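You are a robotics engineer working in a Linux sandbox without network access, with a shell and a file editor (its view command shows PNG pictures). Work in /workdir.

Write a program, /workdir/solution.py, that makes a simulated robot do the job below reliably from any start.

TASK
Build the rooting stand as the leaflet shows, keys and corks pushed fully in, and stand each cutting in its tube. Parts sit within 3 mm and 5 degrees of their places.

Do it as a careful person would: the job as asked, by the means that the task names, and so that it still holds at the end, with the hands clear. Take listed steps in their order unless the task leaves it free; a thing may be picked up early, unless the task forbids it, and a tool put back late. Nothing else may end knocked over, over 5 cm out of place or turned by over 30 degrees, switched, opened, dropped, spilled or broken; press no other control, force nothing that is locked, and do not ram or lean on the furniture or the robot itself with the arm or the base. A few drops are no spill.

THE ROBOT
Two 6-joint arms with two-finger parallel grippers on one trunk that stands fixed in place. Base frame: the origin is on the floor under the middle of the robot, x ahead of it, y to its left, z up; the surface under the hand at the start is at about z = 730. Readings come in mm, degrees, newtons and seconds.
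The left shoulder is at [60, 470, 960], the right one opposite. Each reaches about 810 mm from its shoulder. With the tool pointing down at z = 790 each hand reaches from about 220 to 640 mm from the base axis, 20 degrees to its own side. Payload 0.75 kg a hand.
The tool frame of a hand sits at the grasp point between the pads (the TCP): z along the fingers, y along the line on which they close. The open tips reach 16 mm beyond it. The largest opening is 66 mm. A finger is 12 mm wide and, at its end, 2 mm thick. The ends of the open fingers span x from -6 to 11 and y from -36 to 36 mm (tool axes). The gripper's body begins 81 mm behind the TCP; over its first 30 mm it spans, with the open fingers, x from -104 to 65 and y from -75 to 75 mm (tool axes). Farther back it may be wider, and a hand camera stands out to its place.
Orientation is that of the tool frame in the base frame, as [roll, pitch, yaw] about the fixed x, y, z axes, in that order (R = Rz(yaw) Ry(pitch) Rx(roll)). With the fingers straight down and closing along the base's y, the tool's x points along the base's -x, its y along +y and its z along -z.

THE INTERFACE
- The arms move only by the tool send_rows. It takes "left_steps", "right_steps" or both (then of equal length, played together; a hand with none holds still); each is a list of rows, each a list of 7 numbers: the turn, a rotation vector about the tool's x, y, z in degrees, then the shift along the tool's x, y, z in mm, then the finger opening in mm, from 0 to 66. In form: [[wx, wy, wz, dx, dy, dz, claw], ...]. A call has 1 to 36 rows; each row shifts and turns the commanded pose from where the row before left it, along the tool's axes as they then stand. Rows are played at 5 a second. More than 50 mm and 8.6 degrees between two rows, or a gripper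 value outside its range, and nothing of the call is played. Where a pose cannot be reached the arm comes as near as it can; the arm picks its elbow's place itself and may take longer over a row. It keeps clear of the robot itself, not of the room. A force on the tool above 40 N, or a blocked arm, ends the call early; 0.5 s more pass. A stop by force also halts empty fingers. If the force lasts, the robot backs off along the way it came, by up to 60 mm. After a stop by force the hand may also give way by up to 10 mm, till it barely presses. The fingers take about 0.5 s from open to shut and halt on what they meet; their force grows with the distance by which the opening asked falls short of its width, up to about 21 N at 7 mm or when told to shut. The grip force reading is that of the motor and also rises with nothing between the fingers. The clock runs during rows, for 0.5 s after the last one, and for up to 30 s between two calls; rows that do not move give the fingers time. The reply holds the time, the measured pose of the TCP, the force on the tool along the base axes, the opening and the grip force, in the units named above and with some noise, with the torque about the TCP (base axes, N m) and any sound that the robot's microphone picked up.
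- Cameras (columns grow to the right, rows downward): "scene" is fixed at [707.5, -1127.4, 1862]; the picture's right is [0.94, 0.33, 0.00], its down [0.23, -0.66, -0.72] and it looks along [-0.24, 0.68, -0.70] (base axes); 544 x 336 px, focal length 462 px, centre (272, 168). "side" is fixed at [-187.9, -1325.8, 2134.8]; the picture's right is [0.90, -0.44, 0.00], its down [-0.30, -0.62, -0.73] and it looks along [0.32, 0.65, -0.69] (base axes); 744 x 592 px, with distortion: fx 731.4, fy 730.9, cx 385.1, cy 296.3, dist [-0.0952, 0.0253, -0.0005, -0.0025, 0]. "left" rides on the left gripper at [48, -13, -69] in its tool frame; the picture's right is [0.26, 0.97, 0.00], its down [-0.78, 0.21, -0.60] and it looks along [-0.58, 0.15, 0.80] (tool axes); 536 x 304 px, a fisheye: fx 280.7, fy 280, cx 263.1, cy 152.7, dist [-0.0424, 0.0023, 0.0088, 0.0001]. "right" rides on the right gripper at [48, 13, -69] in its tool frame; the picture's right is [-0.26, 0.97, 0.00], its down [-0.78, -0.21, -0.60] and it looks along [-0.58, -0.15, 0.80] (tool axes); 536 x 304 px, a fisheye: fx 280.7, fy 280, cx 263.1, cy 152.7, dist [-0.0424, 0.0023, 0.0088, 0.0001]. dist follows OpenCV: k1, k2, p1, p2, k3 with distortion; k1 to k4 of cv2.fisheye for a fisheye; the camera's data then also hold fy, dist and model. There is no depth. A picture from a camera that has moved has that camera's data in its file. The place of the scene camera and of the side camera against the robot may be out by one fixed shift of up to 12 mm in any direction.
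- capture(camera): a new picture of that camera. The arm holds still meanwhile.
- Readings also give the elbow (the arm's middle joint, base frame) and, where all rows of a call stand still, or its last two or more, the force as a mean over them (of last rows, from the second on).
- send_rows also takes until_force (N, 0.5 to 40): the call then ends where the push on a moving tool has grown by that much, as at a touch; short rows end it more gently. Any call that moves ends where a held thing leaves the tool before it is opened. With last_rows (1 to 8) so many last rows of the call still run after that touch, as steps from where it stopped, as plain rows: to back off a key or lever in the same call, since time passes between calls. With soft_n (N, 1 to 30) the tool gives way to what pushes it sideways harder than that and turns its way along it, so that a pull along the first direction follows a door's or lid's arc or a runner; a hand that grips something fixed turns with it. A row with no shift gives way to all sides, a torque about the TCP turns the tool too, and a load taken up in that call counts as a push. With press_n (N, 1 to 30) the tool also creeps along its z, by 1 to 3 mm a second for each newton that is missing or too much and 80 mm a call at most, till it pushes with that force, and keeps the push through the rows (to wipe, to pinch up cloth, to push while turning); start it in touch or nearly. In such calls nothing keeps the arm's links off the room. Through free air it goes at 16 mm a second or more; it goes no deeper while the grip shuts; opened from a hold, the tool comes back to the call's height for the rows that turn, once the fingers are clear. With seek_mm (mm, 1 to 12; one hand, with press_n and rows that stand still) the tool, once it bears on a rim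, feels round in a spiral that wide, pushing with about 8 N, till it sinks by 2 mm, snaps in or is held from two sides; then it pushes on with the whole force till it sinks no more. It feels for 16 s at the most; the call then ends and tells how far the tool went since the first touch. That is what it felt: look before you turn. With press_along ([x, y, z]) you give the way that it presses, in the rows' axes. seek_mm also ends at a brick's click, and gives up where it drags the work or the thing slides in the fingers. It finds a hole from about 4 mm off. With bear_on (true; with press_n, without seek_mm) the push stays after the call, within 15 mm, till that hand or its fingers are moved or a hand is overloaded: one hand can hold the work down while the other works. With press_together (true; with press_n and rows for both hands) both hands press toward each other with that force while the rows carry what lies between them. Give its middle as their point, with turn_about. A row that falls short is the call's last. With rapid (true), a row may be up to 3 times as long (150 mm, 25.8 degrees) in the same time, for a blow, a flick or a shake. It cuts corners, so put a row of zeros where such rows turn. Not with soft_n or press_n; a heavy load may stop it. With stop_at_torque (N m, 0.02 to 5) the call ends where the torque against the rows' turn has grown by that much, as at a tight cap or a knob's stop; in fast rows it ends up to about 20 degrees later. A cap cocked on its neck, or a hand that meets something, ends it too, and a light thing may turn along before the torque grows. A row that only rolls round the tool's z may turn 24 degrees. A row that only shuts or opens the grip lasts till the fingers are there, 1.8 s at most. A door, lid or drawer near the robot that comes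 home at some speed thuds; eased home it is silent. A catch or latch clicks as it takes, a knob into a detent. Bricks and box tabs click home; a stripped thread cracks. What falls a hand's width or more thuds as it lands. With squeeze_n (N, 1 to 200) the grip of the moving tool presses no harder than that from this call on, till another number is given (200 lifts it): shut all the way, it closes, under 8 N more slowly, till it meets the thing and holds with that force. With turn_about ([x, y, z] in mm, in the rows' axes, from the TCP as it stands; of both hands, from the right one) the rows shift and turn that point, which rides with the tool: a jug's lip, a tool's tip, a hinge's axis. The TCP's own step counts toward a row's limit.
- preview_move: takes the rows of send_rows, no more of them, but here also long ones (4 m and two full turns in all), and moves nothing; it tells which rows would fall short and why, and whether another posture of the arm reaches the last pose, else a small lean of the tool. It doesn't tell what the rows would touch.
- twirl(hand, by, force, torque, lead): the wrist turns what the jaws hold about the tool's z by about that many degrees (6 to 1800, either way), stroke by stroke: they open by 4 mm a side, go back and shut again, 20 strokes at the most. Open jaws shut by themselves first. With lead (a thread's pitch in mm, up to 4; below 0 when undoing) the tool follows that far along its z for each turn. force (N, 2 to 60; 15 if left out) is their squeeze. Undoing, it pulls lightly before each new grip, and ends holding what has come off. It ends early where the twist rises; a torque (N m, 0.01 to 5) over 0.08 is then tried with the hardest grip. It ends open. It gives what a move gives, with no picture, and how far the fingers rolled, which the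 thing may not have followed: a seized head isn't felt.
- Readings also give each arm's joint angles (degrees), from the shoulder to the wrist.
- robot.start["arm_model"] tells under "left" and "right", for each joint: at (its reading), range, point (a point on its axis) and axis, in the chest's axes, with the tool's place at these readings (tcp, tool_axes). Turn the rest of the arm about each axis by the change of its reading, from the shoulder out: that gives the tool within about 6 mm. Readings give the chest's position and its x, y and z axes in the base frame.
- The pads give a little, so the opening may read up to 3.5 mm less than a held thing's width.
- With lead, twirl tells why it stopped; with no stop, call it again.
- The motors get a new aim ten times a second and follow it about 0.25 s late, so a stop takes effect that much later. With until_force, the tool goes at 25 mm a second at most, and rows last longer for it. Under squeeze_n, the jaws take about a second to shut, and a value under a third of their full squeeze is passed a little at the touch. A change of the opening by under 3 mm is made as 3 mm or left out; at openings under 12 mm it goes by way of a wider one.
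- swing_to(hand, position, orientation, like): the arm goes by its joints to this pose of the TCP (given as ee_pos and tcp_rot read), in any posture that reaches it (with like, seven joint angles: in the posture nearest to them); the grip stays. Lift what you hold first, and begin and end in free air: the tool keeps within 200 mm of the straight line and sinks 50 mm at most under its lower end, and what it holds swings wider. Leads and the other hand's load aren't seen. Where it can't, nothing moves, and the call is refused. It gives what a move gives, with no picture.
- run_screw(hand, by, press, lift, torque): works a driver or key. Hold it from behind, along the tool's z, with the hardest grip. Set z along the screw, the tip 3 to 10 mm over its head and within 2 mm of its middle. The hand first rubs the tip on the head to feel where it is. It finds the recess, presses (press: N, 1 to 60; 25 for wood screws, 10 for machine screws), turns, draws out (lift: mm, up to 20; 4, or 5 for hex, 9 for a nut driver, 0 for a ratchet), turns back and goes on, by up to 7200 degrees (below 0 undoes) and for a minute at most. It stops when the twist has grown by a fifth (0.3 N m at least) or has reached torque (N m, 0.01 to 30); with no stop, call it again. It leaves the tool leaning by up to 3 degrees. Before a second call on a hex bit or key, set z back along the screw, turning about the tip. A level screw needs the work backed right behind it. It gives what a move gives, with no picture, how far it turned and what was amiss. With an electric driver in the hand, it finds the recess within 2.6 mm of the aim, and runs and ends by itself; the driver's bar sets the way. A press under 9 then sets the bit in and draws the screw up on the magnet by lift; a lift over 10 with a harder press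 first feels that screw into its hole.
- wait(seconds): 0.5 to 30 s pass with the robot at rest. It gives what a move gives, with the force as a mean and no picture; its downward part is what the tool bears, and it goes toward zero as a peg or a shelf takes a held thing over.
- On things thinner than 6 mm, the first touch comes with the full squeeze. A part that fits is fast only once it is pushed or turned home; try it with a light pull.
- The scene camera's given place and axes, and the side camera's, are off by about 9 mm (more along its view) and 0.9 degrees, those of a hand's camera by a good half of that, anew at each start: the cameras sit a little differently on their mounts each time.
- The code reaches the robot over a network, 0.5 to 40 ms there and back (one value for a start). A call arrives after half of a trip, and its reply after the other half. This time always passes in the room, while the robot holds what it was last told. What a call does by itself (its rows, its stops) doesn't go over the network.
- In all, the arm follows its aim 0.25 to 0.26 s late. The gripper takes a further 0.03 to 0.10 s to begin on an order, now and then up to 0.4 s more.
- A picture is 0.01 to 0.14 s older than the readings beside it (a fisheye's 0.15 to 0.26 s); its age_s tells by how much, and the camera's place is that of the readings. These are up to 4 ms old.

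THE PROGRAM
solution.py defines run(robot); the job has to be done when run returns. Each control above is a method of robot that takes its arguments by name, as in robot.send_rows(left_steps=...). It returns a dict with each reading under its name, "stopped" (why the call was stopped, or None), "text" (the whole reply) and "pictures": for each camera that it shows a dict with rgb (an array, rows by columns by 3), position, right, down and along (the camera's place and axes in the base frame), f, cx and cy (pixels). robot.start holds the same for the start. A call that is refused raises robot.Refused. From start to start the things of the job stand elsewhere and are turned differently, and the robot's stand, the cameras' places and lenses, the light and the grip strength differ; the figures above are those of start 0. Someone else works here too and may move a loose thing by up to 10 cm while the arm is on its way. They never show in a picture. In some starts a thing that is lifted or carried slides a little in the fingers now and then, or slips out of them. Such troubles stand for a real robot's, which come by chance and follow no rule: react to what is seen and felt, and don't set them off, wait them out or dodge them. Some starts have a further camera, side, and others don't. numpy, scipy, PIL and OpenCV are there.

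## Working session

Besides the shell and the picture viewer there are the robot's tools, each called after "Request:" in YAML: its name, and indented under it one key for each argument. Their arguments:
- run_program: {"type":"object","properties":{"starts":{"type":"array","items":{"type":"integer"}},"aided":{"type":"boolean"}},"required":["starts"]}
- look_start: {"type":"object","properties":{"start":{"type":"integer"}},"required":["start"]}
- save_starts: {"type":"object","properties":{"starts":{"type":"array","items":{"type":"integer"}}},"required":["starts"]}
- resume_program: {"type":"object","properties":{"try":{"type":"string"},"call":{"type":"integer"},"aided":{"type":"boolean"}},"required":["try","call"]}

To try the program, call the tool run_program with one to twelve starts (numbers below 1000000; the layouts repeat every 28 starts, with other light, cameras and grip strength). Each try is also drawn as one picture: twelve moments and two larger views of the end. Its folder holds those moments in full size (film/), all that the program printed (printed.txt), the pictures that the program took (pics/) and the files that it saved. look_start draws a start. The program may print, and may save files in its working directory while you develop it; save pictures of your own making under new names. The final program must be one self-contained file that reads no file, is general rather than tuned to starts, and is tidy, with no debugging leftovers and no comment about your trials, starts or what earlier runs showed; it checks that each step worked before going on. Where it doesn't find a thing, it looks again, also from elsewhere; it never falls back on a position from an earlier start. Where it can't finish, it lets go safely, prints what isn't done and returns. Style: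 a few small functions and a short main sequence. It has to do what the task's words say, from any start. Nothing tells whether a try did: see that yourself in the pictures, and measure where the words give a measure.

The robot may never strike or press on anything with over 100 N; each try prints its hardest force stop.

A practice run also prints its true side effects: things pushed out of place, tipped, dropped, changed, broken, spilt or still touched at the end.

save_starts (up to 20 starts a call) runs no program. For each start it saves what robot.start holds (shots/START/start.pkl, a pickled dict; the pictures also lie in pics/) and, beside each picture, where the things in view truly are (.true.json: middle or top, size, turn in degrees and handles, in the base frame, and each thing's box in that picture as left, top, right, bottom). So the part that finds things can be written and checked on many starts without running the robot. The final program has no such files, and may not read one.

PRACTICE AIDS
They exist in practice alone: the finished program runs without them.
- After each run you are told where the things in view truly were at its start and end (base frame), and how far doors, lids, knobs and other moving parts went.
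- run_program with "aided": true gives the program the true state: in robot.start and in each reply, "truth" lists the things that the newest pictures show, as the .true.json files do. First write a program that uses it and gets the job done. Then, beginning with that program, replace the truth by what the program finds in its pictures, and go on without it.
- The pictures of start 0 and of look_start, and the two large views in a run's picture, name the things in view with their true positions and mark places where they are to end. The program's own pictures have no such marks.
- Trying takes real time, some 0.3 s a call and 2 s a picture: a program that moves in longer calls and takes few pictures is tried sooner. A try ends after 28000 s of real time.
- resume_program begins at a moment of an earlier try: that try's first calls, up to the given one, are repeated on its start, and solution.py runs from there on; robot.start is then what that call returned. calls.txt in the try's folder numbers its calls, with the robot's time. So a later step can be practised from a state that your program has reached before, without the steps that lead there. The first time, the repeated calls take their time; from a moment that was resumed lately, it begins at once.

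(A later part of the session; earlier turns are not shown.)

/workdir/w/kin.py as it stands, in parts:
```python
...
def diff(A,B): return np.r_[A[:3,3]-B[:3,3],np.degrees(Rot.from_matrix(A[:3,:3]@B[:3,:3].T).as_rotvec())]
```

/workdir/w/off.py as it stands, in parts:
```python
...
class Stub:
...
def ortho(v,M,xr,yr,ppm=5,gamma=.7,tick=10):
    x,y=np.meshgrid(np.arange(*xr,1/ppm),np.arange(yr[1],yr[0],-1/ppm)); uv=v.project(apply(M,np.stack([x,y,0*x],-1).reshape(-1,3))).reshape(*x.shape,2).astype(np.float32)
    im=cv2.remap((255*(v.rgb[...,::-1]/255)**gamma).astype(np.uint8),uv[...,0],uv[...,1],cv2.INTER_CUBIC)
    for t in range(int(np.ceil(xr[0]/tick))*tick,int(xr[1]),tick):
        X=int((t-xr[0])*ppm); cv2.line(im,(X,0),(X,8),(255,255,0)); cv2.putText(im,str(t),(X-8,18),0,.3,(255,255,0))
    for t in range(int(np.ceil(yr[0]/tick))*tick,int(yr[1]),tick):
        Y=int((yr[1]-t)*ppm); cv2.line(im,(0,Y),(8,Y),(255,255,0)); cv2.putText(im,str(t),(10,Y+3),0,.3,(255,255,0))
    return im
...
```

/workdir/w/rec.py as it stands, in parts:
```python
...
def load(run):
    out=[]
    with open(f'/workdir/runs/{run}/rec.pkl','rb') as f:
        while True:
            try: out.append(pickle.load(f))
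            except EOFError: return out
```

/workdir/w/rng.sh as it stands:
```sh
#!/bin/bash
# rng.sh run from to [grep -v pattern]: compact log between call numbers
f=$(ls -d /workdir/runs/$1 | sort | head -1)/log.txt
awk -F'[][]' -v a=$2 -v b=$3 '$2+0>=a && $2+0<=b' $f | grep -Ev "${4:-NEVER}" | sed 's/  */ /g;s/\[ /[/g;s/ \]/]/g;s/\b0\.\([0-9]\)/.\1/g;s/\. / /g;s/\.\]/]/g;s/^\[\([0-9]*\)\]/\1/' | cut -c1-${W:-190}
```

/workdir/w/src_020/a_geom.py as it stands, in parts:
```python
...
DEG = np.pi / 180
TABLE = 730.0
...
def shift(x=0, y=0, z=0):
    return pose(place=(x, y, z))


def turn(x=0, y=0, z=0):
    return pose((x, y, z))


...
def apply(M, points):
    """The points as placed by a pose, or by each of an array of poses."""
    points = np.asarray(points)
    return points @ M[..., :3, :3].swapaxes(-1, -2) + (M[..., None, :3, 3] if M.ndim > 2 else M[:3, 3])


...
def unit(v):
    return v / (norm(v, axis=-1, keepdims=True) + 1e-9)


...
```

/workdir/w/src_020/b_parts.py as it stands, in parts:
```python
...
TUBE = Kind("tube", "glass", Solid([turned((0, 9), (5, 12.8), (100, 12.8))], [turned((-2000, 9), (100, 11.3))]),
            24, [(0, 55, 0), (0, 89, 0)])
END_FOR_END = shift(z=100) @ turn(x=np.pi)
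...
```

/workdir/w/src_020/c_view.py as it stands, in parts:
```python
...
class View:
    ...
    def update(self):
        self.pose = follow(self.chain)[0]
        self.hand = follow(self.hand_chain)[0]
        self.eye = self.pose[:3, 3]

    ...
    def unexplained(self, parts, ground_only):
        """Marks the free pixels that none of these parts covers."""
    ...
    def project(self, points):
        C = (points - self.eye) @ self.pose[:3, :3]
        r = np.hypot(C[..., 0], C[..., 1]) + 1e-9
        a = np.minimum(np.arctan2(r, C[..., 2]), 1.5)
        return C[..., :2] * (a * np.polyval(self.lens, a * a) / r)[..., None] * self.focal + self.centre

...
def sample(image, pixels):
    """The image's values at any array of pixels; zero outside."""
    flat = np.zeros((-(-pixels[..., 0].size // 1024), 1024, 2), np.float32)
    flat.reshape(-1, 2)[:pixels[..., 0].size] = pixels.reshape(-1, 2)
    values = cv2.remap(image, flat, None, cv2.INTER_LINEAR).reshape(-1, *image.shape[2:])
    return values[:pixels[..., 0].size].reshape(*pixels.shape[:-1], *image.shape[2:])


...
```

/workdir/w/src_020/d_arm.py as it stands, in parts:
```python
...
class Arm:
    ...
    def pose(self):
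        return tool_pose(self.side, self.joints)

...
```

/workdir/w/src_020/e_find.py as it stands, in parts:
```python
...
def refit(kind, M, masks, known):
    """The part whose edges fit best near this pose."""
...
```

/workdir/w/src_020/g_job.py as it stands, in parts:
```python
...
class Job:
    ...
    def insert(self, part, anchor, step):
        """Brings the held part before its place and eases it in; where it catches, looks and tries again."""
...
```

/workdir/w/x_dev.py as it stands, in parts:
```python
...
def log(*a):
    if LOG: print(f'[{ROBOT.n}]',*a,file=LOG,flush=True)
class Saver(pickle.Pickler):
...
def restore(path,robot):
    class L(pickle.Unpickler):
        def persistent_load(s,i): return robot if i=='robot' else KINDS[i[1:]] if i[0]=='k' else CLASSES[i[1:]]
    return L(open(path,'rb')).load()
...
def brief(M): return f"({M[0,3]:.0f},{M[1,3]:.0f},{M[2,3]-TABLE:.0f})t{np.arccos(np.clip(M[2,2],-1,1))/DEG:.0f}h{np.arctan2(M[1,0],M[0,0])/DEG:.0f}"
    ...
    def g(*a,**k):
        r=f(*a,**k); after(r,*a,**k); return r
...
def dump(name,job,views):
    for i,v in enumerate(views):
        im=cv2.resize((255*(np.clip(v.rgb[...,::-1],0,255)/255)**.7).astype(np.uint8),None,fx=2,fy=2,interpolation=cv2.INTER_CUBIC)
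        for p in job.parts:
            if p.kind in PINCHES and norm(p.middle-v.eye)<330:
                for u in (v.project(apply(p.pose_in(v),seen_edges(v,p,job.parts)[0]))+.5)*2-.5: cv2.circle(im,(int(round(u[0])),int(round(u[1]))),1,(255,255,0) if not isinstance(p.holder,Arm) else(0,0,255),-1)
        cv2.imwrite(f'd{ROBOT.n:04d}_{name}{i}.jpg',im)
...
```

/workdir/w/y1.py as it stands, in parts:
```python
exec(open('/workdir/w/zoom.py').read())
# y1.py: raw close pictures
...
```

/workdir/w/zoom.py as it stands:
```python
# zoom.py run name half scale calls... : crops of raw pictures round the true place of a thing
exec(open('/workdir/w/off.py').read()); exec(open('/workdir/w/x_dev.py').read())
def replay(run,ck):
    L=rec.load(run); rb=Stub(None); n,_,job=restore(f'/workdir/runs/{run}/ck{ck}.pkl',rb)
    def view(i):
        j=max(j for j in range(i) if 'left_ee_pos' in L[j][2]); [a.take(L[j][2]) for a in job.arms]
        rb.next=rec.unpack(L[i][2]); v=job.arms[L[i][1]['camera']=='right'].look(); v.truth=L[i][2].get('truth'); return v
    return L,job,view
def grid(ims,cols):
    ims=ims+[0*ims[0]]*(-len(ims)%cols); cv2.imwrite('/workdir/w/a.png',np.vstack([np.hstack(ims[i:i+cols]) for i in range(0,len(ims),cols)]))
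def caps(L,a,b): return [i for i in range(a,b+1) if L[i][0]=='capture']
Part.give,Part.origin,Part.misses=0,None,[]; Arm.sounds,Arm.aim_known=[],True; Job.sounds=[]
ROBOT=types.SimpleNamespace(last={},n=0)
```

```bash
cd /workdir; cat > w/y2.py <<'E'
exec(open('/workdir/w/zoom.py').read())
# dataset of close views of lying tubes -> w/lying.pkl
import re,subprocess
out=[]
for line in subprocess.getoutput("grep -H 'located tube' runs/017_*/log.txt runs/020_*/log.txt | grep -E 't(7[0-9]|8[0-9]|9[0-9])h'").split('\n'):
    run,n,x,y,z,t,h,d=re.match(r'runs/(.*)/log.txt:\[(\d+)\] located tube \((-?\d+),(-?\d+),(-?\d+)\)t(\d+)h(-?\d+) TRUE d\[(.*)\]',line).groups(); n=int(n)
    L,job,view=replay(run,1); d=np.array(d.split(),float)
    T=[t for t in L[n][2]['truth'] if 'tube' in t['name']]
    cs=caps(L,n-7,n)[-3:]; views=[view(i) for i in cs]
    foot=np.array([float(x),float(y),float(z)+TABLE]); tt=min(T,key=lambda t:abs(norm(t['centre']+d-foot)-50))
    if abs(tt['tilt']-90)>4: print(run,n,'not lying',tt['tilt']); continue
    masks={v:v.unexplained([],True) for v in views}
    mid=tt['centre']+d; a=np.arctan2(*(mid-foot)[1::-1]); best=None
    for c in (mid,tt['centre'],(mid+tt['centre'])/2):
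        M=shift(*c)@turn(z=a)@turn(y=np.pi/2)@shift(z=-50)
        p=refit(TUBE,M,masks,[]); p=refit(TUBE,p.pose,masks,[])
        if best is None or p.match+p.likeness>best.match+best.likeness: best=p
    print(run,n,brief(best.pose),f'{best.match:.2f}+{best.likeness:.2f}',(best.middle-tt['centre']).round(),flush=True)
    out.append((run,n,best.pose,views))
Saver(open('w/lying.pkl','wb')).dump(out)
E
python3 w/y2.py
cat > w/y3.py <<'E'
exec(open('/workdir/w/zoom.py').read())
D=restore('w/lying.pkl',Stub(None)); ims=[]
for run,n,M,views in D[int(sys.argv[1]):int(sys.argv[2])]:
    for v in views:
        v.rgb=v.rgb.astype(np.float32); v.update()
        mid=apply(M,[0,0,50]); ax=M[:3,2]; side=unit(np.cross(v.eye-mid,ax)); F=pose(np.c_[ax,side,np.cross(ax,side)],mid)
        im=ortho(v,F,(-62,62),(-20,20),5,.9,25).astype(float); lo,hi=np.percentile(im[40:160,40:580],(1,98)); im=np.clip((im-lo)/(hi-lo)*235+10,0,255).astype(np.uint8)
        cv2.putText(im,f'{run[-2:]}:{n} el{np.arccos(unit(v.eye-mid)@ax)/DEG:.0f}',(250,195),0,.5,(0,255,255)); ims.append(im)
grid(ims,3)
E
python3 w/y3.py 11 18
```

```text
017_start30 485 (618,-233,14)t90h90 0.67+0.55 [  4. -15.   1.]
017_start30 525 (534,63,14)t91h132 0.73+0.56 [ 10. -10.  -0.]
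017_start30 655 (507,-38,12)t90h-16 0.72+0.59 [11. -9. -1.]
017_start32 56 not lying 74
017_start34 57 (318,21,14)t91h-1 0.77+0.48 [-4.  2.  1.]
017_start36 656 (474,-26,12)t90h165 0.77+0.58 [10.  0. -1.]
017_start41 56 (382,12,12)t90h-3 0.74+0.55 [ 5.  6. -1.]
017_start41 678 (520,134,9)t89h-19 0.68+0.47 [ 6. 11. -3.]
017_start46 473 not lying 72
017_start46 504 (529,-9,13)t91h144 0.71+0.56 [ 4. -1. -1.]
017_start46 544 (372,419,23)t91h-156 0.76+0.40 [2. 0. 2.]
017_start46 629 (386,426,20)t90h25 0.79+0.35 [ 2.  0. -1.]
017_start51 56 (279,-107,12)t89h31 0.73+0.54 [-2. -2.  0.]
017_start51 101 not lying 74
017_start51 642 (573,39,9)t89h-161 0.70+0.52 [-3. -3. -3.]
020_start65 618 (625,-322,13)t89h-89 0.75+0.60 [ 3. -0.  1.]
020_start65 653 (469,-97,14)t91h19 0.75+0.59 [ 4. -1. -0.]
020_start70 56 not lying 72
020_start70 487 (637,-44,14)t90h126 0.73+0.47 [-4.  2.  1.]
020_start71 543 (558,-35,13)t90h-78 0.65+0.44 [-0. -4.  1.]
020_start72 56 (288,83,12)t90h-171 0.73+0.51 [ 1.  0. -1.]
020_start72 522 (438,186,14)t91h99 0.74+0.48 [ 3. -2.  0.]
020_start73 56 (329,-146,12)t89h6 0.76+0.60 [ 4.  2. -0.]
020_start75 56 (335,-23,14)t91h26 0.72+0.60 [ 1. -0.  1.]
020_start75 596 (483,-242,24)t92h37 0.70+0.39 [ 2. -2.  1.]
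020_start75 611 (484,-243,20)t89h-97 0.70+0.39 [ 2. -2. -0.]
020_start75 642 (297,-88,14)t92h-124 0.70+0.62 [-1. -3.  0.]
020_start81 529 not lying 0
020_start81 972 not lying 0
020_start83 533 (385,-23,12)t90h114 0.73+0.51 [-1.  2. -1.]
020_start83 565 (537,1,13)t91h85 0.74+0.52 [-1.  1. -0.]
```

View /workdir/w/a.png

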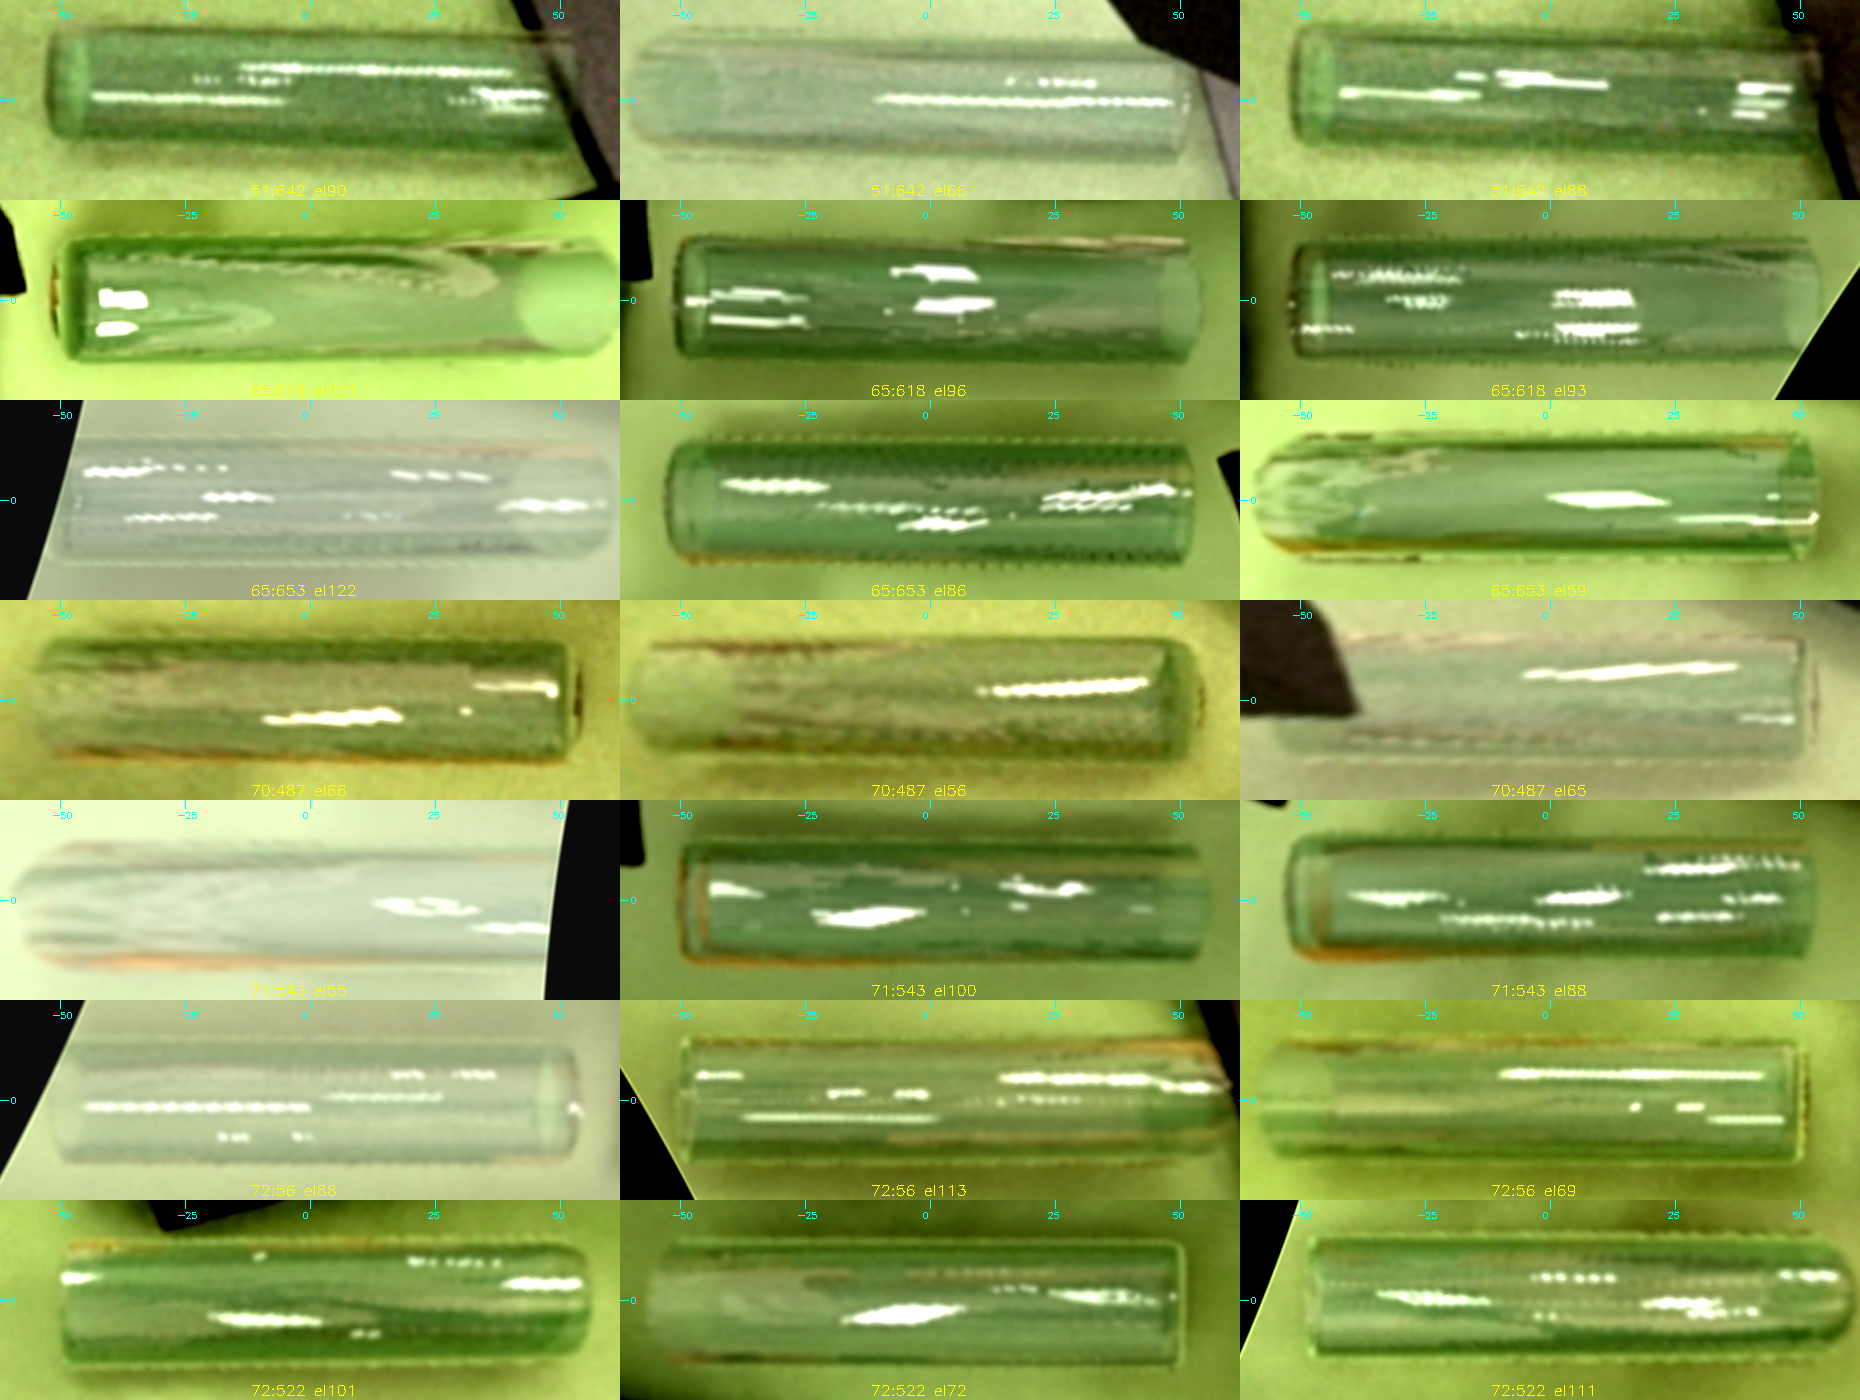

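```bash
cd /workdir; sed -i 's/(-62,62),(-20,20),5,.9,25/(-62,62),(-17,17),4,.9,25/; s/im\[40:160,40:580\]/im[25:110,30:460]/; s/(250,195)/(200,132)/' w/y3.py; python3 w/y3.py 0 11; cp w/a.png w/b.png; python3 w/y3.py 18 26
```

```text
(no output)
```

View /workdir/w/b.png

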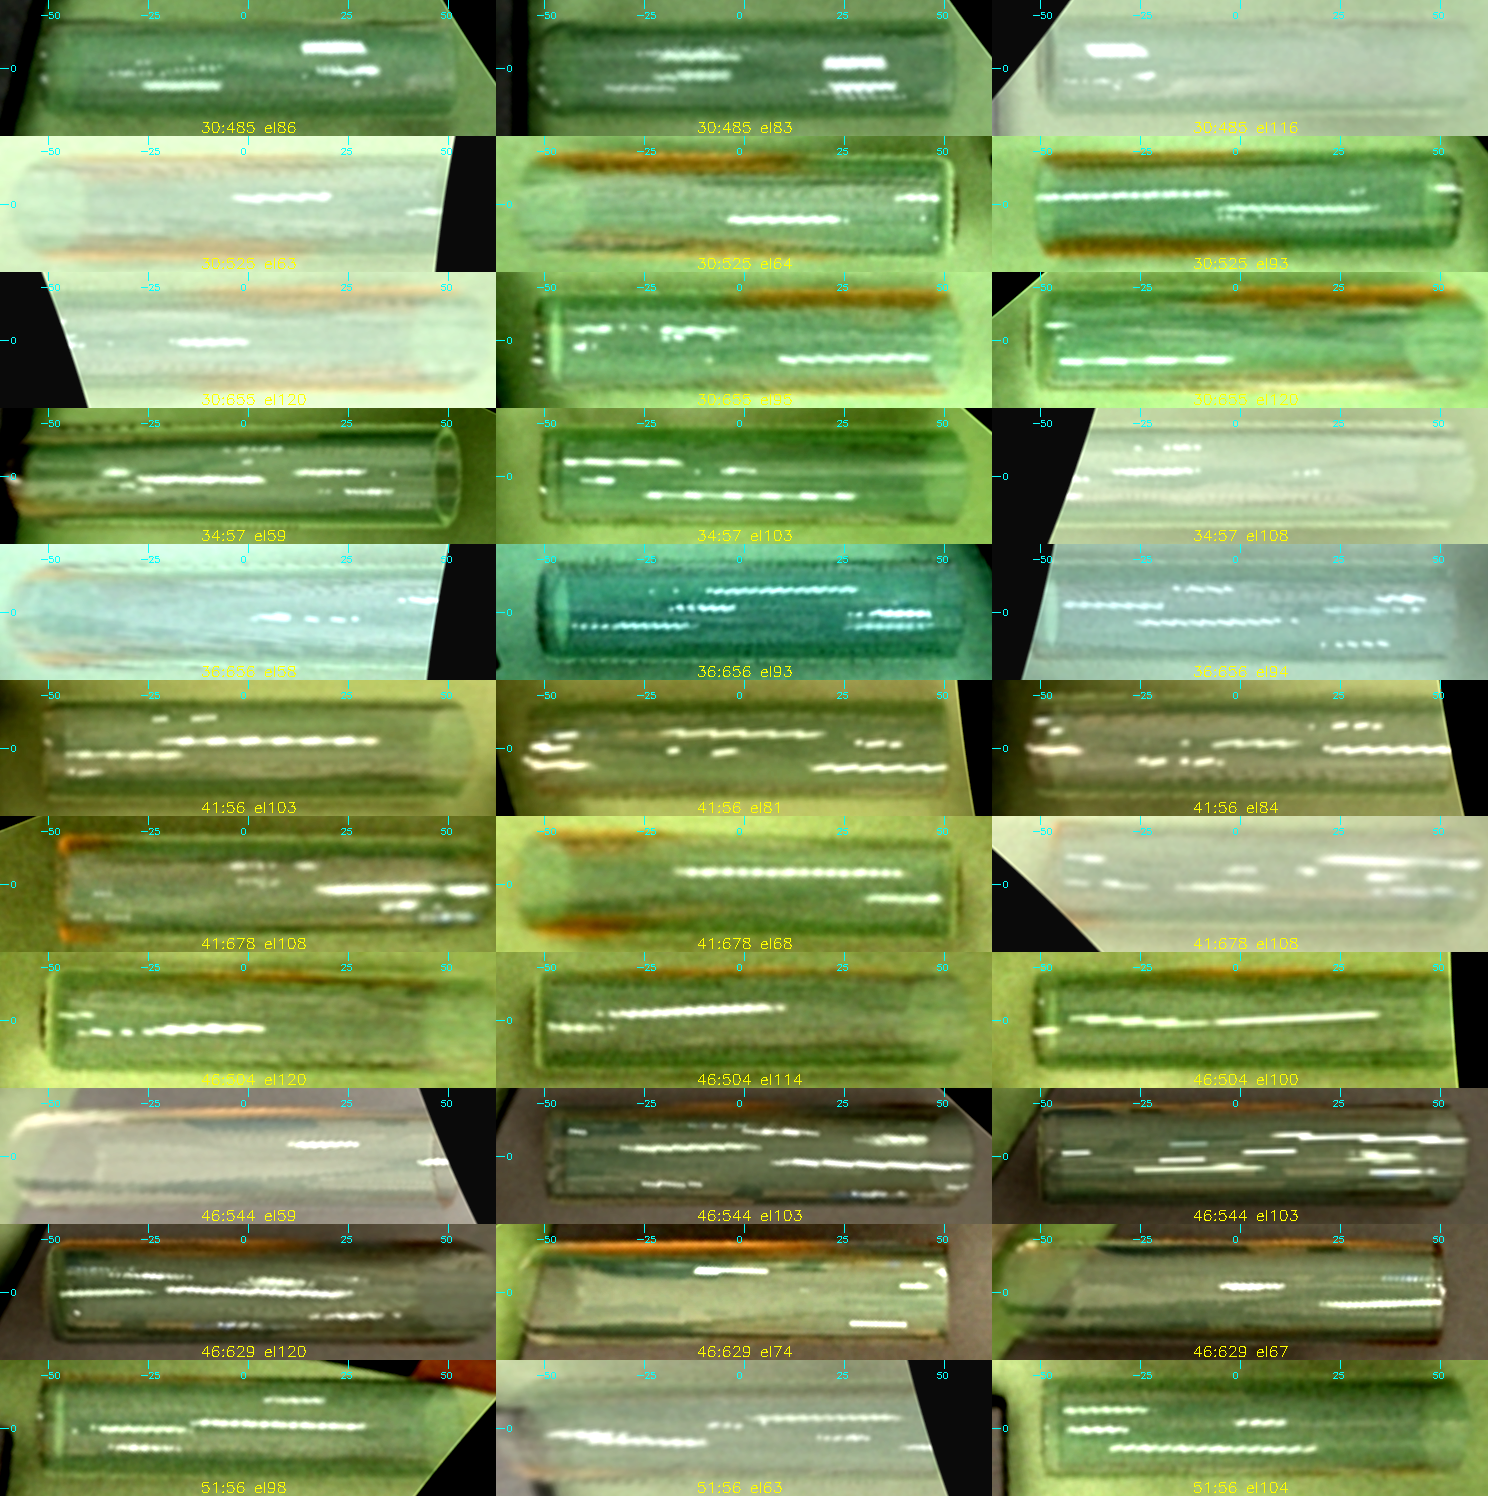

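View /workdir/w/a.png

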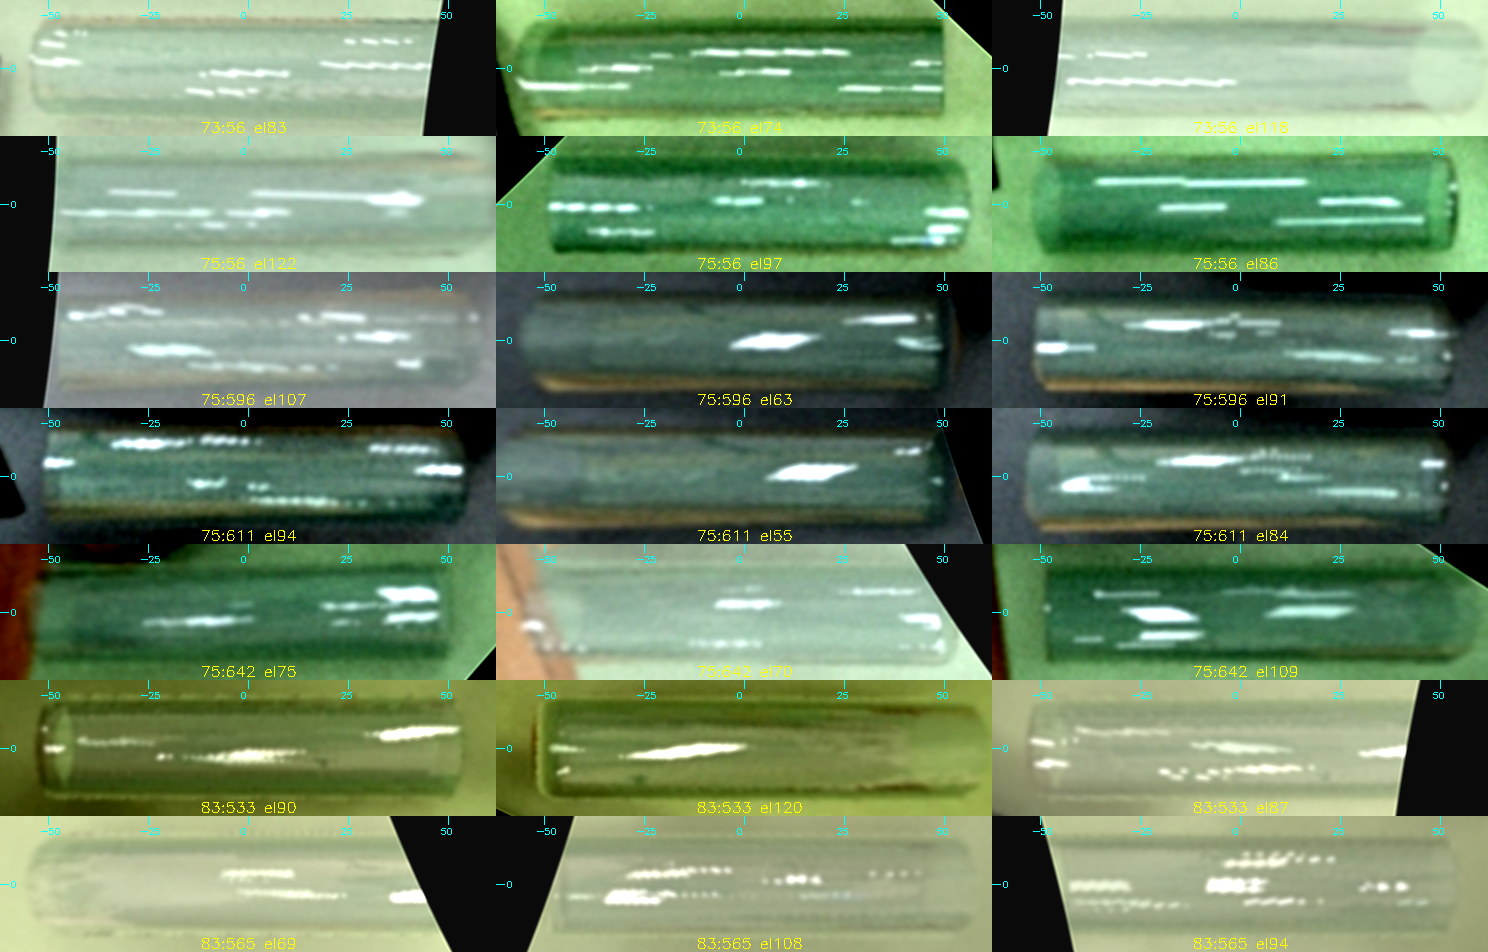

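```bash
cd /workdir; cat > w/y4.py <<'E'
exec(open('/workdir/w/zoom.py').read())
D=restore('w/lying.pkl',Stub(None)); lab=[1,0,1,1,1,1,0,1,1,-1,1,1,1,1,0,1,0,0,1,0,0,0,0,1,1]
for _,_,_,vs in D:
    for v in vs: v.rgb=v.rgb.astype(np.float32); v.update()
def prof(v,M,lo=-7,hi=5,w=7):
    """across the end at M's origin, -z is outwards"""
    eye=apply(inv(M),v.eye); a=np.arctan2(eye[1],eye[0]); s,y=np.meshgrid(np.arange(lo,hi,.5),np.linspace(-w,w,9))
    # the end's outline: the rim that lies outermost in the picture
    far=-np.sign(eye[2])
    P=np.stack([-far*np.sqrt(12**2-y*y),y,-s],-1)
    px=v.project(apply(M@turn(z=a),P)); ok=sample(v.free,px).min()
    return np.log(sample(v.rgb,px).mean(-1)+10),ok,np.arcsin(unit(eye)[2])/DEG
def ridge(p,mode):
    if mode==0: m=np.median(p,0); return abs(np.diff(m)).sum()-abs(m[-1]-m[0])
    if mode==1: g=np.median(np.diff(p,axis=1),0); return abs(g).sum()-abs(g.sum())
    if mode==2: g=np.median(np.diff(p,axis=1),0); return np.maximum(-g,0).sum()
    if mode==3: g=np.median(np.diff(p,axis=1),0); return abs(g).sum()
    if mode==4: m=np.r_[0,np.cumsum(np.median(np.diff(p,axis=1),0))]; return np.minimum(np.maximum.accumulate(m)-m,np.maximum.accumulate(m[::-1])[::-1]-m).max()
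if __name__=='__main__':
  for lo,hi in((-7,4),(-6,3),(-9,4),(-5,2)):
    for mode in range(5):
        res=[]
        for (run,n,M,vs),l in zip(D,lab):
            if l<0: continue
            e=[[ridge(p,mode) for p,ok,el in (prof(v,E,lo,hi) for v in vs) if ok] for E in(M,M@END_FOR_END)]
            res.append((np.mean(e[0])-np.mean(e[1]))*(2*l-1))
        res=np.array(res); print(lo,hi,mode,(res<0).sum(),np.sort(res)[:5].round(3),np.median(res).round(3))
E
python3 w/y4.py
```

```text
-7 4 0 2 [-0.1 -0.   0.   0.   0.1] nan
-7 4 1 1 [-0.   0.   0.   0.   0.1] nan
-7 4 2 3 [-0.3 -0.  -0.   0.   0. ] nan
-7 4 3 2 [-0.1 -0.   0.   0.   0.1] nan
-7 4 4 2 [-0. -0.  0.  0.  0.] nan
-6 3 0 2 [-0.1 -0.   0.   0.   0.1] 0.152
-6 3 1 2 [-0.  -0.   0.   0.1  0.1] 0.134
-6 3 2 3 [-0.3 -0.  -0.   0.   0. ] 0.141
-6 3 3 2 [-0.1 -0.   0.   0.   0.1] 0.182
-6 3 4 2 [-0. -0.  0.  0.  0.] 0.046
-9 4 0 2 [-0.1 -0.   0.   0.   0.1] nan
-9 4 1 2 [-0.  -0.   0.   0.   0.1] nan
-9 4 2 5 [-0.3 -0.  -0.  -0.  -0. ] nan
-9 4 3 2 [-0.2 -0.   0.   0.1  0.1] nan
-9 4 4 1 [-0.  0.  0.  0.  0.] nan
-5 2 0 3 [-0. -0. -0.  0.  0.] 0.113
-5 2 1 2 [-0.  -0.   0.   0.   0.1] 0.095
-5 2 2 5 [-0.1 -0.  -0.  -0.  -0. ] 0.113
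-5 2 3 1 [-0.  0.  0.  0.  0.] 0.156
-5 2 4 2 [-0. -0.  0.  0.  0.] 0.034
numpy/_core/fromnumeric.py:3860: RuntimeWarning: Mean of empty slice.
  return _methods._mean(a, axis=axis, dtype=dtype,
numpy/_core/_methods.py:144: RuntimeWarning: invalid value encountered in scalar divide
  ret = ret.dtype.type(ret / rcount)
```

```bash
cd /workdir; cat > w/y5.py <<'E'
__name__='x'; exec(open('/workdir/w/y4.py').read())
rows=[]
for (run,n,M,vs),l in zip(D,lab):
    if l<0: continue
    for closed,E in zip((l,1-l),(M,M@END_FOR_END)):
        for v in vs:
            p,ok,el=prof(v,E,-6,3)
            if ok: rows.append((el,closed,ridge(p,1),ridge(p,3),ridge(p,4),run[-2:]+':'+str(n)))
for a,b in((-40,-15),(-15,-5),(-5,5),(5,15),(15,25),(25,60)):
    for c in(0,1): print(a,b,'closed' if c else 'mouth ',' '.join(f'{x:.2f}' for x in sorted(r[2] for r in rows if a<=r[0]<b and r[1]==c)))
for (run,n,M,vs),l in zip(D,lab):
    e=[[(round(el),round(float(ridge(p,1)),2)) for p,ok,el in (prof(v,E,-6,3) for v in vs) if ok] for E in(M,M@END_FOR_END)]
    print(run[-2:],n,'closed',e[1-l] if l>=0 else e[0],'mouth',e[l])
E
python3 w/y5.py
```

```text
-40 -15 mouth  0.04 0.16
-40 -15 closed 0.04 0.48 0.49
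-15 -5 mouth  
-15 -5 closed 0.09 0.21 0.35 0.37 0.39 0.42 0.67
-5 5 mouth  0.02 0.03 0.04
-5 5 closed 0.00 0.09 0.14 0.23 0.25 0.27 0.27
5 15 mouth  0.00 0.01 0.05 0.06 0.07 0.10 0.28
5 15 closed 0.04 0.18 0.26 0.26 0.37 0.38 0.43 0.45 0.51
15 25 mouth  0.00 0.01 0.01 0.02 0.07 0.07 0.07
15 25 closed 0.00 0.00 0.01 0.07 0.09 0.11 0.14 0.17 0.19 0.21 0.23 0.23 0.26 0.35 0.87
25 60 mouth  0.00 0.00 0.00 0.00 0.00 0.01 0.01 0.01 0.01 0.01 0.02 0.02 0.02 0.03 0.03 0.03 0.03 0.03 0.03 0.03 0.04 0.04 0.04 0.04 0.04 0.05 0.10
25 60 closed 0.00 0.01 0.02 0.03 0.04 0.04 0.04 0.06 0.07 0.07 0.11 0.13 0.13 0.17 0.63
30 485 closed [(19, 0.14), (21, 0.87)] mouth [(38, 0.03)]
30 525 closed [(-11, 0.67), (17, 0.23)] mouth [(39, 0.01), (38, 0.03), (12, 0.06)]
30 655 closed [(10, 0.18)] mouth [(41, 0.03), (19, 0.01), (42, 0.03)]
34 57 closed [(43, 0.63), (3, 0.27)] mouth [(-15, 0.16), (27, 0.01), (31, 0.04)]
36 656 closed [(43, 0.04), (12, 0.51)] mouth [(18, 0.07), (19, 0.0)]
41 56 closed [(2, 0.0), (23, 0.01), (20, 0.0)] mouth [(27, 0.03)]
41 678 closed [(31, 0.06), (-8, 0.09), (31, 0.07)] mouth [(-3, 0.04), (34, 0.0)]
46 504 closed [(-15, 0.49), (-10, 0.35), (5, 0.43)] mouth [(41, 0.04), (36, 0.02)]
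46 544 closed [(43, 0.07), (3, 0.23), (4, 0.09)] mouth [(27, 0.04)]
46 629 closed [(-14, 0.21), (30, 0.05), (36, 0.02)] mouth [(42, 0.01), (0, 0.08), (-7, 0.17)]
51 56 closed [(9, 0.45), (40, 0.17), (2, 0.25)] mouth [(28, 0.03)]
51 642 closed [(15, 0.37), (37, 0.01), (16, 0.26)] mouth [(14, 0.28), (12, 0.0)]
65 618 closed [(12, 0.26)] mouth [(42, 0.01), (21, 0.07)]
65 653 closed [(18, 0.21), (42, 0.04)] mouth [(43, 0.1), (10, 0.1), (-17, 0.04)]
70 487 closed [(-10, 0.37), (-21, 0.04), (-12, 0.39)] mouth [(35, 0.0), (43, 0.02)]
71 543 closed [(46, 0.02), (17, 0.19)] mouth [(25, 0.04), (14, 0.01)]
72 56 closed [(13, 0.38), (36, 0.0), (-6, 0.42)] mouth [(34, 0.01)]
72 522 closed [(24, 0.07), (-3, 0.27), (34, 0.13)] mouth [(5, 0.02), (32, 0.0)]
73 56 closed [(21, 0.23), (29, 0.11)] mouth [(40, 0.05)]
75 56 closed [(43, 0.04), (21, 0.09), (11, 0.26)] mouth [(18, 0.01)]
75 596 closed [(31, 0.13), (-12, 0.21), (16, 0.0)] mouth [(39, 0.0), (14, 0.05)]
75 611 closed [(19, 0.11), (9, 0.04)] mouth [(46, 0.01), (21, 0.02)]
75 642 closed [(0, 0.14)] mouth [(28, 0.0), (33, 0.04), (-4, 0.03)]
83 533 closed [(15, 0.35), (-16, 0.48), (18, 0.17)] mouth [(15, 0.07), (42, 0.03)]
83 565 closed [(34, 0.03)] mouth [(32, 0.02), (19, 0.07)]
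```

```bash
cd /workdir; cat w/creep.py; python3 w/creep.py 020 | cut -c1-330; python3 - <<'E'
import json,glob,collections
c=collections.Counter()
for s in range(28):
    T={}
    for f in glob.glob(f'/workdir/shots/{s}/**/*.true.json',recursive=True):
        d=json.load(open(f)); d=d if isinstance(d,list) else [v for v in d.values() if isinstance(v,list)][0]
        for t in d:
            if 'tube' in t['name']: T[tuple(t['centre'])]=t['tilt']
    print(s,[(k[:2],v) for k,v in T.items() if v>5])
E
```

```text
import sys,glob; sys.path.insert(0,'/workdir/w'); import rec,re,numpy as np
for d in sorted(glob.glob(f'/workdir/runs/{sys.argv[1]}*')):
    L=rec.load(d.split('/')[-1]); st=[(int(a),int(b)) for a,b in re.findall(r'\[(\d+)\] ==== stage (\d+)',open(d+'/log.txt').read())]
    if st[-1][1]<14: continue
    S={}; 
    for i,(n,kw,r) in enumerate(L):
        T=r.get('truth') or []; b=[t for t in T if t['name']=='stand base']
        if not b or n!='capture': continue
        a=np.radians(b[0]['yaw']); u=np.array([np.cos(a),np.sin(a),0]); u*=np.sign(u[0]); s=[s for n,s in st if n<i][-1]
        for t in T:
            c=np.subtract(t['centre'],b[0]['centre'])
            if t['name']=='tenon key' and abs(c[2]-87)<3 and abs(c@u)<104 and s>6: S.setdefault(np.sign(c@u),{}).setdefault(s,[]).append(abs(c@u))
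    for k,v in S.items(): print(d.split('start')[1],'near' if k<0 else 'far ',' '.join(f'{s}:{np.mean(x[-3:])-95.2:.1f}' for s,x in v.items()))
56 near 7:2.4 8:3.4 9:2.9 10:2.0 11:1.9 12:2.6 13:2.2 14:1.0 15:0.9 16:1.0 17:0.7 18:1.0 19:0.8 20:0.7
56 far  7:-0.2 8:-0.4 9:1.1 10:1.6 11:1.8 12:1.3 13:2.3 14:2.3 15:1.1 16:0.1 17:0.7 18:0.3 19:1.1 20:1.5
59 near 7:0.4 8:0.6 9:1.2 10:1.9 11:0.8 12:0.8 13:-0.2 14:-0.8 15:0.1 16:0.6 17:0.6 18:0.6 19:0.2 20:0.1
59 far  7:0.6 8:1.3 9:1.3 10:0.6 11:1.7 12:1.7 13:2.4 14:2.8 15:1.0 16:1.0 17:1.3 18:1.1 19:4.6 20:6.4
63 near 7:1.5 8:1.1 9:0.2 10:0.5 11:0.7 12:0.1 13:0.0 14:-0.3 15:1.5 16:2.4 17:2.4 18:2.4 19:0.9 20:0.2
63 far  7:0.7 8:1.9 9:3.4 10:2.8 11:2.8 12:2.9 13:3.2 14:3.4 15:1.8 16:0.5 17:0.2 18:0.2 19:0.8 20:0.1
65 near 7:1.9 8:1.6 9:2.0 10:1.8 11:2.5 12:1.7 13:0.7 14:0.5 15:0.9 16:2.3 17:1.9 18:1.9 19:1.3 20:2.9
65 far  7:1.1 8:0.2 9:0.2 10:0.6 11:0.0 12:1.2 13:2.1 14:2.1 15:0.9 16:0.2 17:0.6 18:0.8 19:3.4 20:1.9
71 near 7:3.0 8:2.7 9:1.5 10:1.3 11:1.0 12:1.0 13:0.3 14:0.2 15:2.0 16:2.9 17:2.9 18:2.9 19:1.6 20:-0.2
71 far  7:-0.7 8:0.6 9:0.7 10:1.8 11:2.8 12:2.7 13:3.2 14:3.4 15:1.0 16:0.7 17:1.2 18:1.2 19:2.9 20:3.8
73 near 7:0.8 8:0.8 9:0.4 10:1.7 11:1.5 12:1.4 13:1.5 14:0.5 15:0.2 16:0.8 17:0.5 18:0.2 19:0.2 20:0.2
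73 far  7:0.2 8:1.0 9:1.2 10:0.3 11:1.1 12:0.7 13:1.6 14:3.5 15:1.5 16:0.2 17:1.1 18:1.5 19:1.5 20:1.5
80 near 7:0.8 8:0.4 9:0.7 10:0.8 11:0.1 12:0.3 13:0.6 14:0.7 15:1.0 16:1.2 17:1.2 18:1.2 19:0.3 20:-0.2
80 far  7:0.3 8:0.6 9:1.4 10:1.2 11:1.9 12:1.5 13:1.9 14:2.2 15:1.0 16:0.9 17:0.6 18:0.3 19:1.8 20:2.6
83 near 7:3.0 8:3.1 9:2.5 10:3.3 11:3.4 12:2.7 13:3.1 14:0.9 15:1.2 16:1.9 17:1.9 18:1.9 19:1.0 20:0.6
83 far  7:0.2 8:1.2 9:1.2 10:0.7 11:2.3 12:2.4 13:2.1 14:2.8 15:1.2 16:0.2 17:0.2 18:0.2 19:0.8 20:1.1
0 []
1 [((278.0, -387.0), 44)]
2 [((664.0, -220.0), 90)]
3 []
4 [((414.0, 3.0), 74)]
5 []
6 [((656.0, -66.0), 90), ((321.0, 69.0), 90)]
7 []
8 [((700.0, -217.0), 56)]
9 [((672.0, -323.0), 90)]
10 [((729.0, -280.0), 90)]
11 []
12 []
13 [((378.0, 56.0), 90), ((661.0, -82.0), 57)]
14 [((516.0, -99.0), 72)]
15 [((643.0, -186.0), 47)]
16 [((632.0, -135.0), 53), ((287.0, 33.0), 90)]
17 [((321.0, -98.0), 90)]
18 [((702.0, -145.0), 72)]
19 [((339.0, -73.0), 90)]
20 []
21 []
22 []
23 [((377.0, -40.0), 74), ((270.0, -57.0), 90)]
24 []
25 [((660.0, -101.0), 59)]
26 []
27 [((652.0, -58.0), 71)]
```

```bash
cd /workdir; cat > w/creep2.py <<'E'
import sys,glob; sys.path.insert(0,'/workdir/w'); import rec,re,numpy as np
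run=sys.argv[1]; L=rec.load(run); log=open(f'/workdir/runs/{run}/log.txt').read(); st=[(int(a),int(b)) for a,b in re.findall(r'\[(\d+)\] ==== stage (\d+)',log)]
last=None
for i,(n,kw,r) in enumerate(L):
    T=r.get('truth') or []; b=[t for t in T if t['name']=='stand base']
    if not b or n!='capture': continue
    s=[s for n,s in st if n<i][-1]
    if s not in map(int,sys.argv[2:]): continue
    a=np.radians(b[0]['yaw']); u=np.array([np.cos(a),np.sin(a),0]); u*=np.sign(u[0]); o={}
    for t in T:
        c=np.subtract(t['centre'],b[0]['centre']); x=c@u
        if abs(x)>120 or abs(np.cross(c,u)[2])>8: continue
        if t['name']=='tenon key': o['K'+'NF'[int(x>0)]]=f"{x-95.2*np.sign(x):+.1f}t{t['tilt']}"
        if t['name']=='stand upright': o['U'+'NF'[int(x>0)]]=f"{x-95*np.sign(x):+.1f}t{t['tilt']}"
        if 'rail' in t['name']: o[t['name'][0]]=f"{x:+.1f}"
    line=f"{b[0]['centre'][:2]} {b[0]['yaw']} "+' '.join(f"{k} {o.get(k,'-'):7}" for k in('KN','UN','n','w','UF','KF'))
    if line!=last: print(s,i,line)
    last=line
E
python3 w/creep2.py 020_start59 14 15 16 17 18 19 20 | head -70; sh w/rng.sh 020_start59 930 1060 "go |line" | cut -c1-150 | tail -50
```

```text
14 807 [352.0, 17.0] -151.0 KN +0.8t0  UN +0.6t0  n +1.4    w +0.9    UF +0.8t0  KF +2.8t0 
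15 830 [352.0, 17.0] -151.0 KN -0.6t0  UN +0.1t0  n +0.0    w +0.9    UF +0.3t0  KF +0.1t0 
16 865 [352.0, 17.0] -151.0 KN -0.6t0  UN +0.1t0  n +0.0    w +0.9    UF +0.3t0  KF +1.0t0 
16 885 [352.0, 17.0] -151.0 KN -0.6t0  UN +0.1t0  n +0.0    w +0.4    UF +0.3t0  KF +1.0t0 
17 952 [352.0, 17.0] -151.0 KN -0.6t0  UN +0.1t0  n +0.0    w +0.0    UF +0.8t0  KF +1.4t0 
18 998 [352.0, 17.0] -151.0 KN -0.6t0  UN +0.1t0  n +0.0    w +0.0    UF +0.8t0  KF +1.0t0 
19 1023 [353.0, 18.0] -151.0 KN -0.1t0  UN +0.6t0  n +0.5    w +0.0    UF -0.1t0  KF +6.4t0 
931 grip 66 66.0 
933 sight [-1.2 1.8 99.2] z[.8 -.3] h-120.2 m0.73 hand [-56.9 .1 86.1] base (350,20,-1)t0h30 .75 TRUE ting[-0 -1 187]t1 
949 grip 25.6 25.8 
950 grip 66 66.0 
953 checked -2.7 [-1.5 -.7 5.9] z[1.8 -.1] h-120.0 m0.71 base .73 TRUE ting[-53 -0 97]t4 ting[-0 1 98]t4 
953 ck 18
953 ==== stage 18 cpu 226
955 grip 66 65.8 
961 search red cutting ['(356,-258,10)t2h-31 .69+.32']
961 located red cutting (356,-258,10)t2h-31 TRUE d[2 7 60]t2
962 grip 25.6 25.8 
968 grip 0 4.4 
968 took red cutting m0.68 comfort .31 w5.6 lean 40 right (357,-258,11)t3h-31
970 grip 66 66.0 
975 sight [-54.1 -1.4 124.5] z[.6 1.1] h60.1 m0.74 hand [-63.1 1.9 88.8] base (349,20,-1)t0h30 .75 TRUE ting[51 0 214]t1 
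982 grip 66 66.0 
984 sight [-53.9 .6 97.9] z[.2 -.4] h60.0 m0.75 hand [-63.3 1.5 89.2] base (349,20,-0)t1h30 .73 TRUE ting[52 -0 188]t1 
995 grip 25.6 25.3 
996 grip 66 66.0 
999 checked -1.8 [-52.4 -0 6.7] z[.1 -.7] h60.2 m0.69 base .75 TRUE ting[-0 1 98]t4 ting[51 1 96]t1 
999 ck 19
999 ==== stage 19 cpu 233
1001 grip 66 65.3 
1007 checked 1.3 [-96.5 .4 86.4] z[-.2 .4] h0.1 m0.70 base .70 TRUE key[96 -0 97]t0 
1008 grip 42.62067839117472 42.3 
1017 grip 0 28.1 
1018 grip 40.1 40.0 
1019 grip 0 28.1 
1020 grip 40.1 40.0 
1020 grip 40.1 40.0 
1021 grip 66 66.0 
1024 checked .6 [-95.8 .1 86.8] z[-.3 -.6] h1.6 m0.74 base .75 TRUE key[95 -1 97]t0 
1024 ck 20
1024 ==== stage 20 cpu 237
1026 grip 66 66.0 
1032 checked 6.0 [101.1 .9 86.1] z[.2 -.8] h-176.3 m0.74 base .71 TRUE key[-102 0 97]t0 
1032 FAIL there is no room for the hand
1033 grip 66 66.0 
1039 checked 5.8 [101.1 .6 86] z[-.4 0] h-176.6 m0.77 base .74 TRUE key[-102 0 97]t0 
1039 FAIL there is no room for the hand
1039 grip 66 66.0 
1045 checked 6.1 [101.5 .2 85.6] z[-.6 -1] h-176.3 m0.75 base .73 TRUE key[-102 0 97]t0 
1045 FAIL there is no room for the hand
1045 grip 66 66.0 
1051 checked 6.0 [101.5 .2 86] z[-1.6 -.8] h-176.0 m0.75 base .75 TRUE key[-102 0 97]t0 
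1051 FAIL there is no room for the hand
1051 grip 66 66.0 
1057 checked 6.0 [101.5 .5 85.9] z[-1.8 -.4] h-176.5 m0.74 base .75 TRUE key[-102 0 97]t0 
1057 FAIL there is no room for the hand
1057 grip 66 66.0 
```

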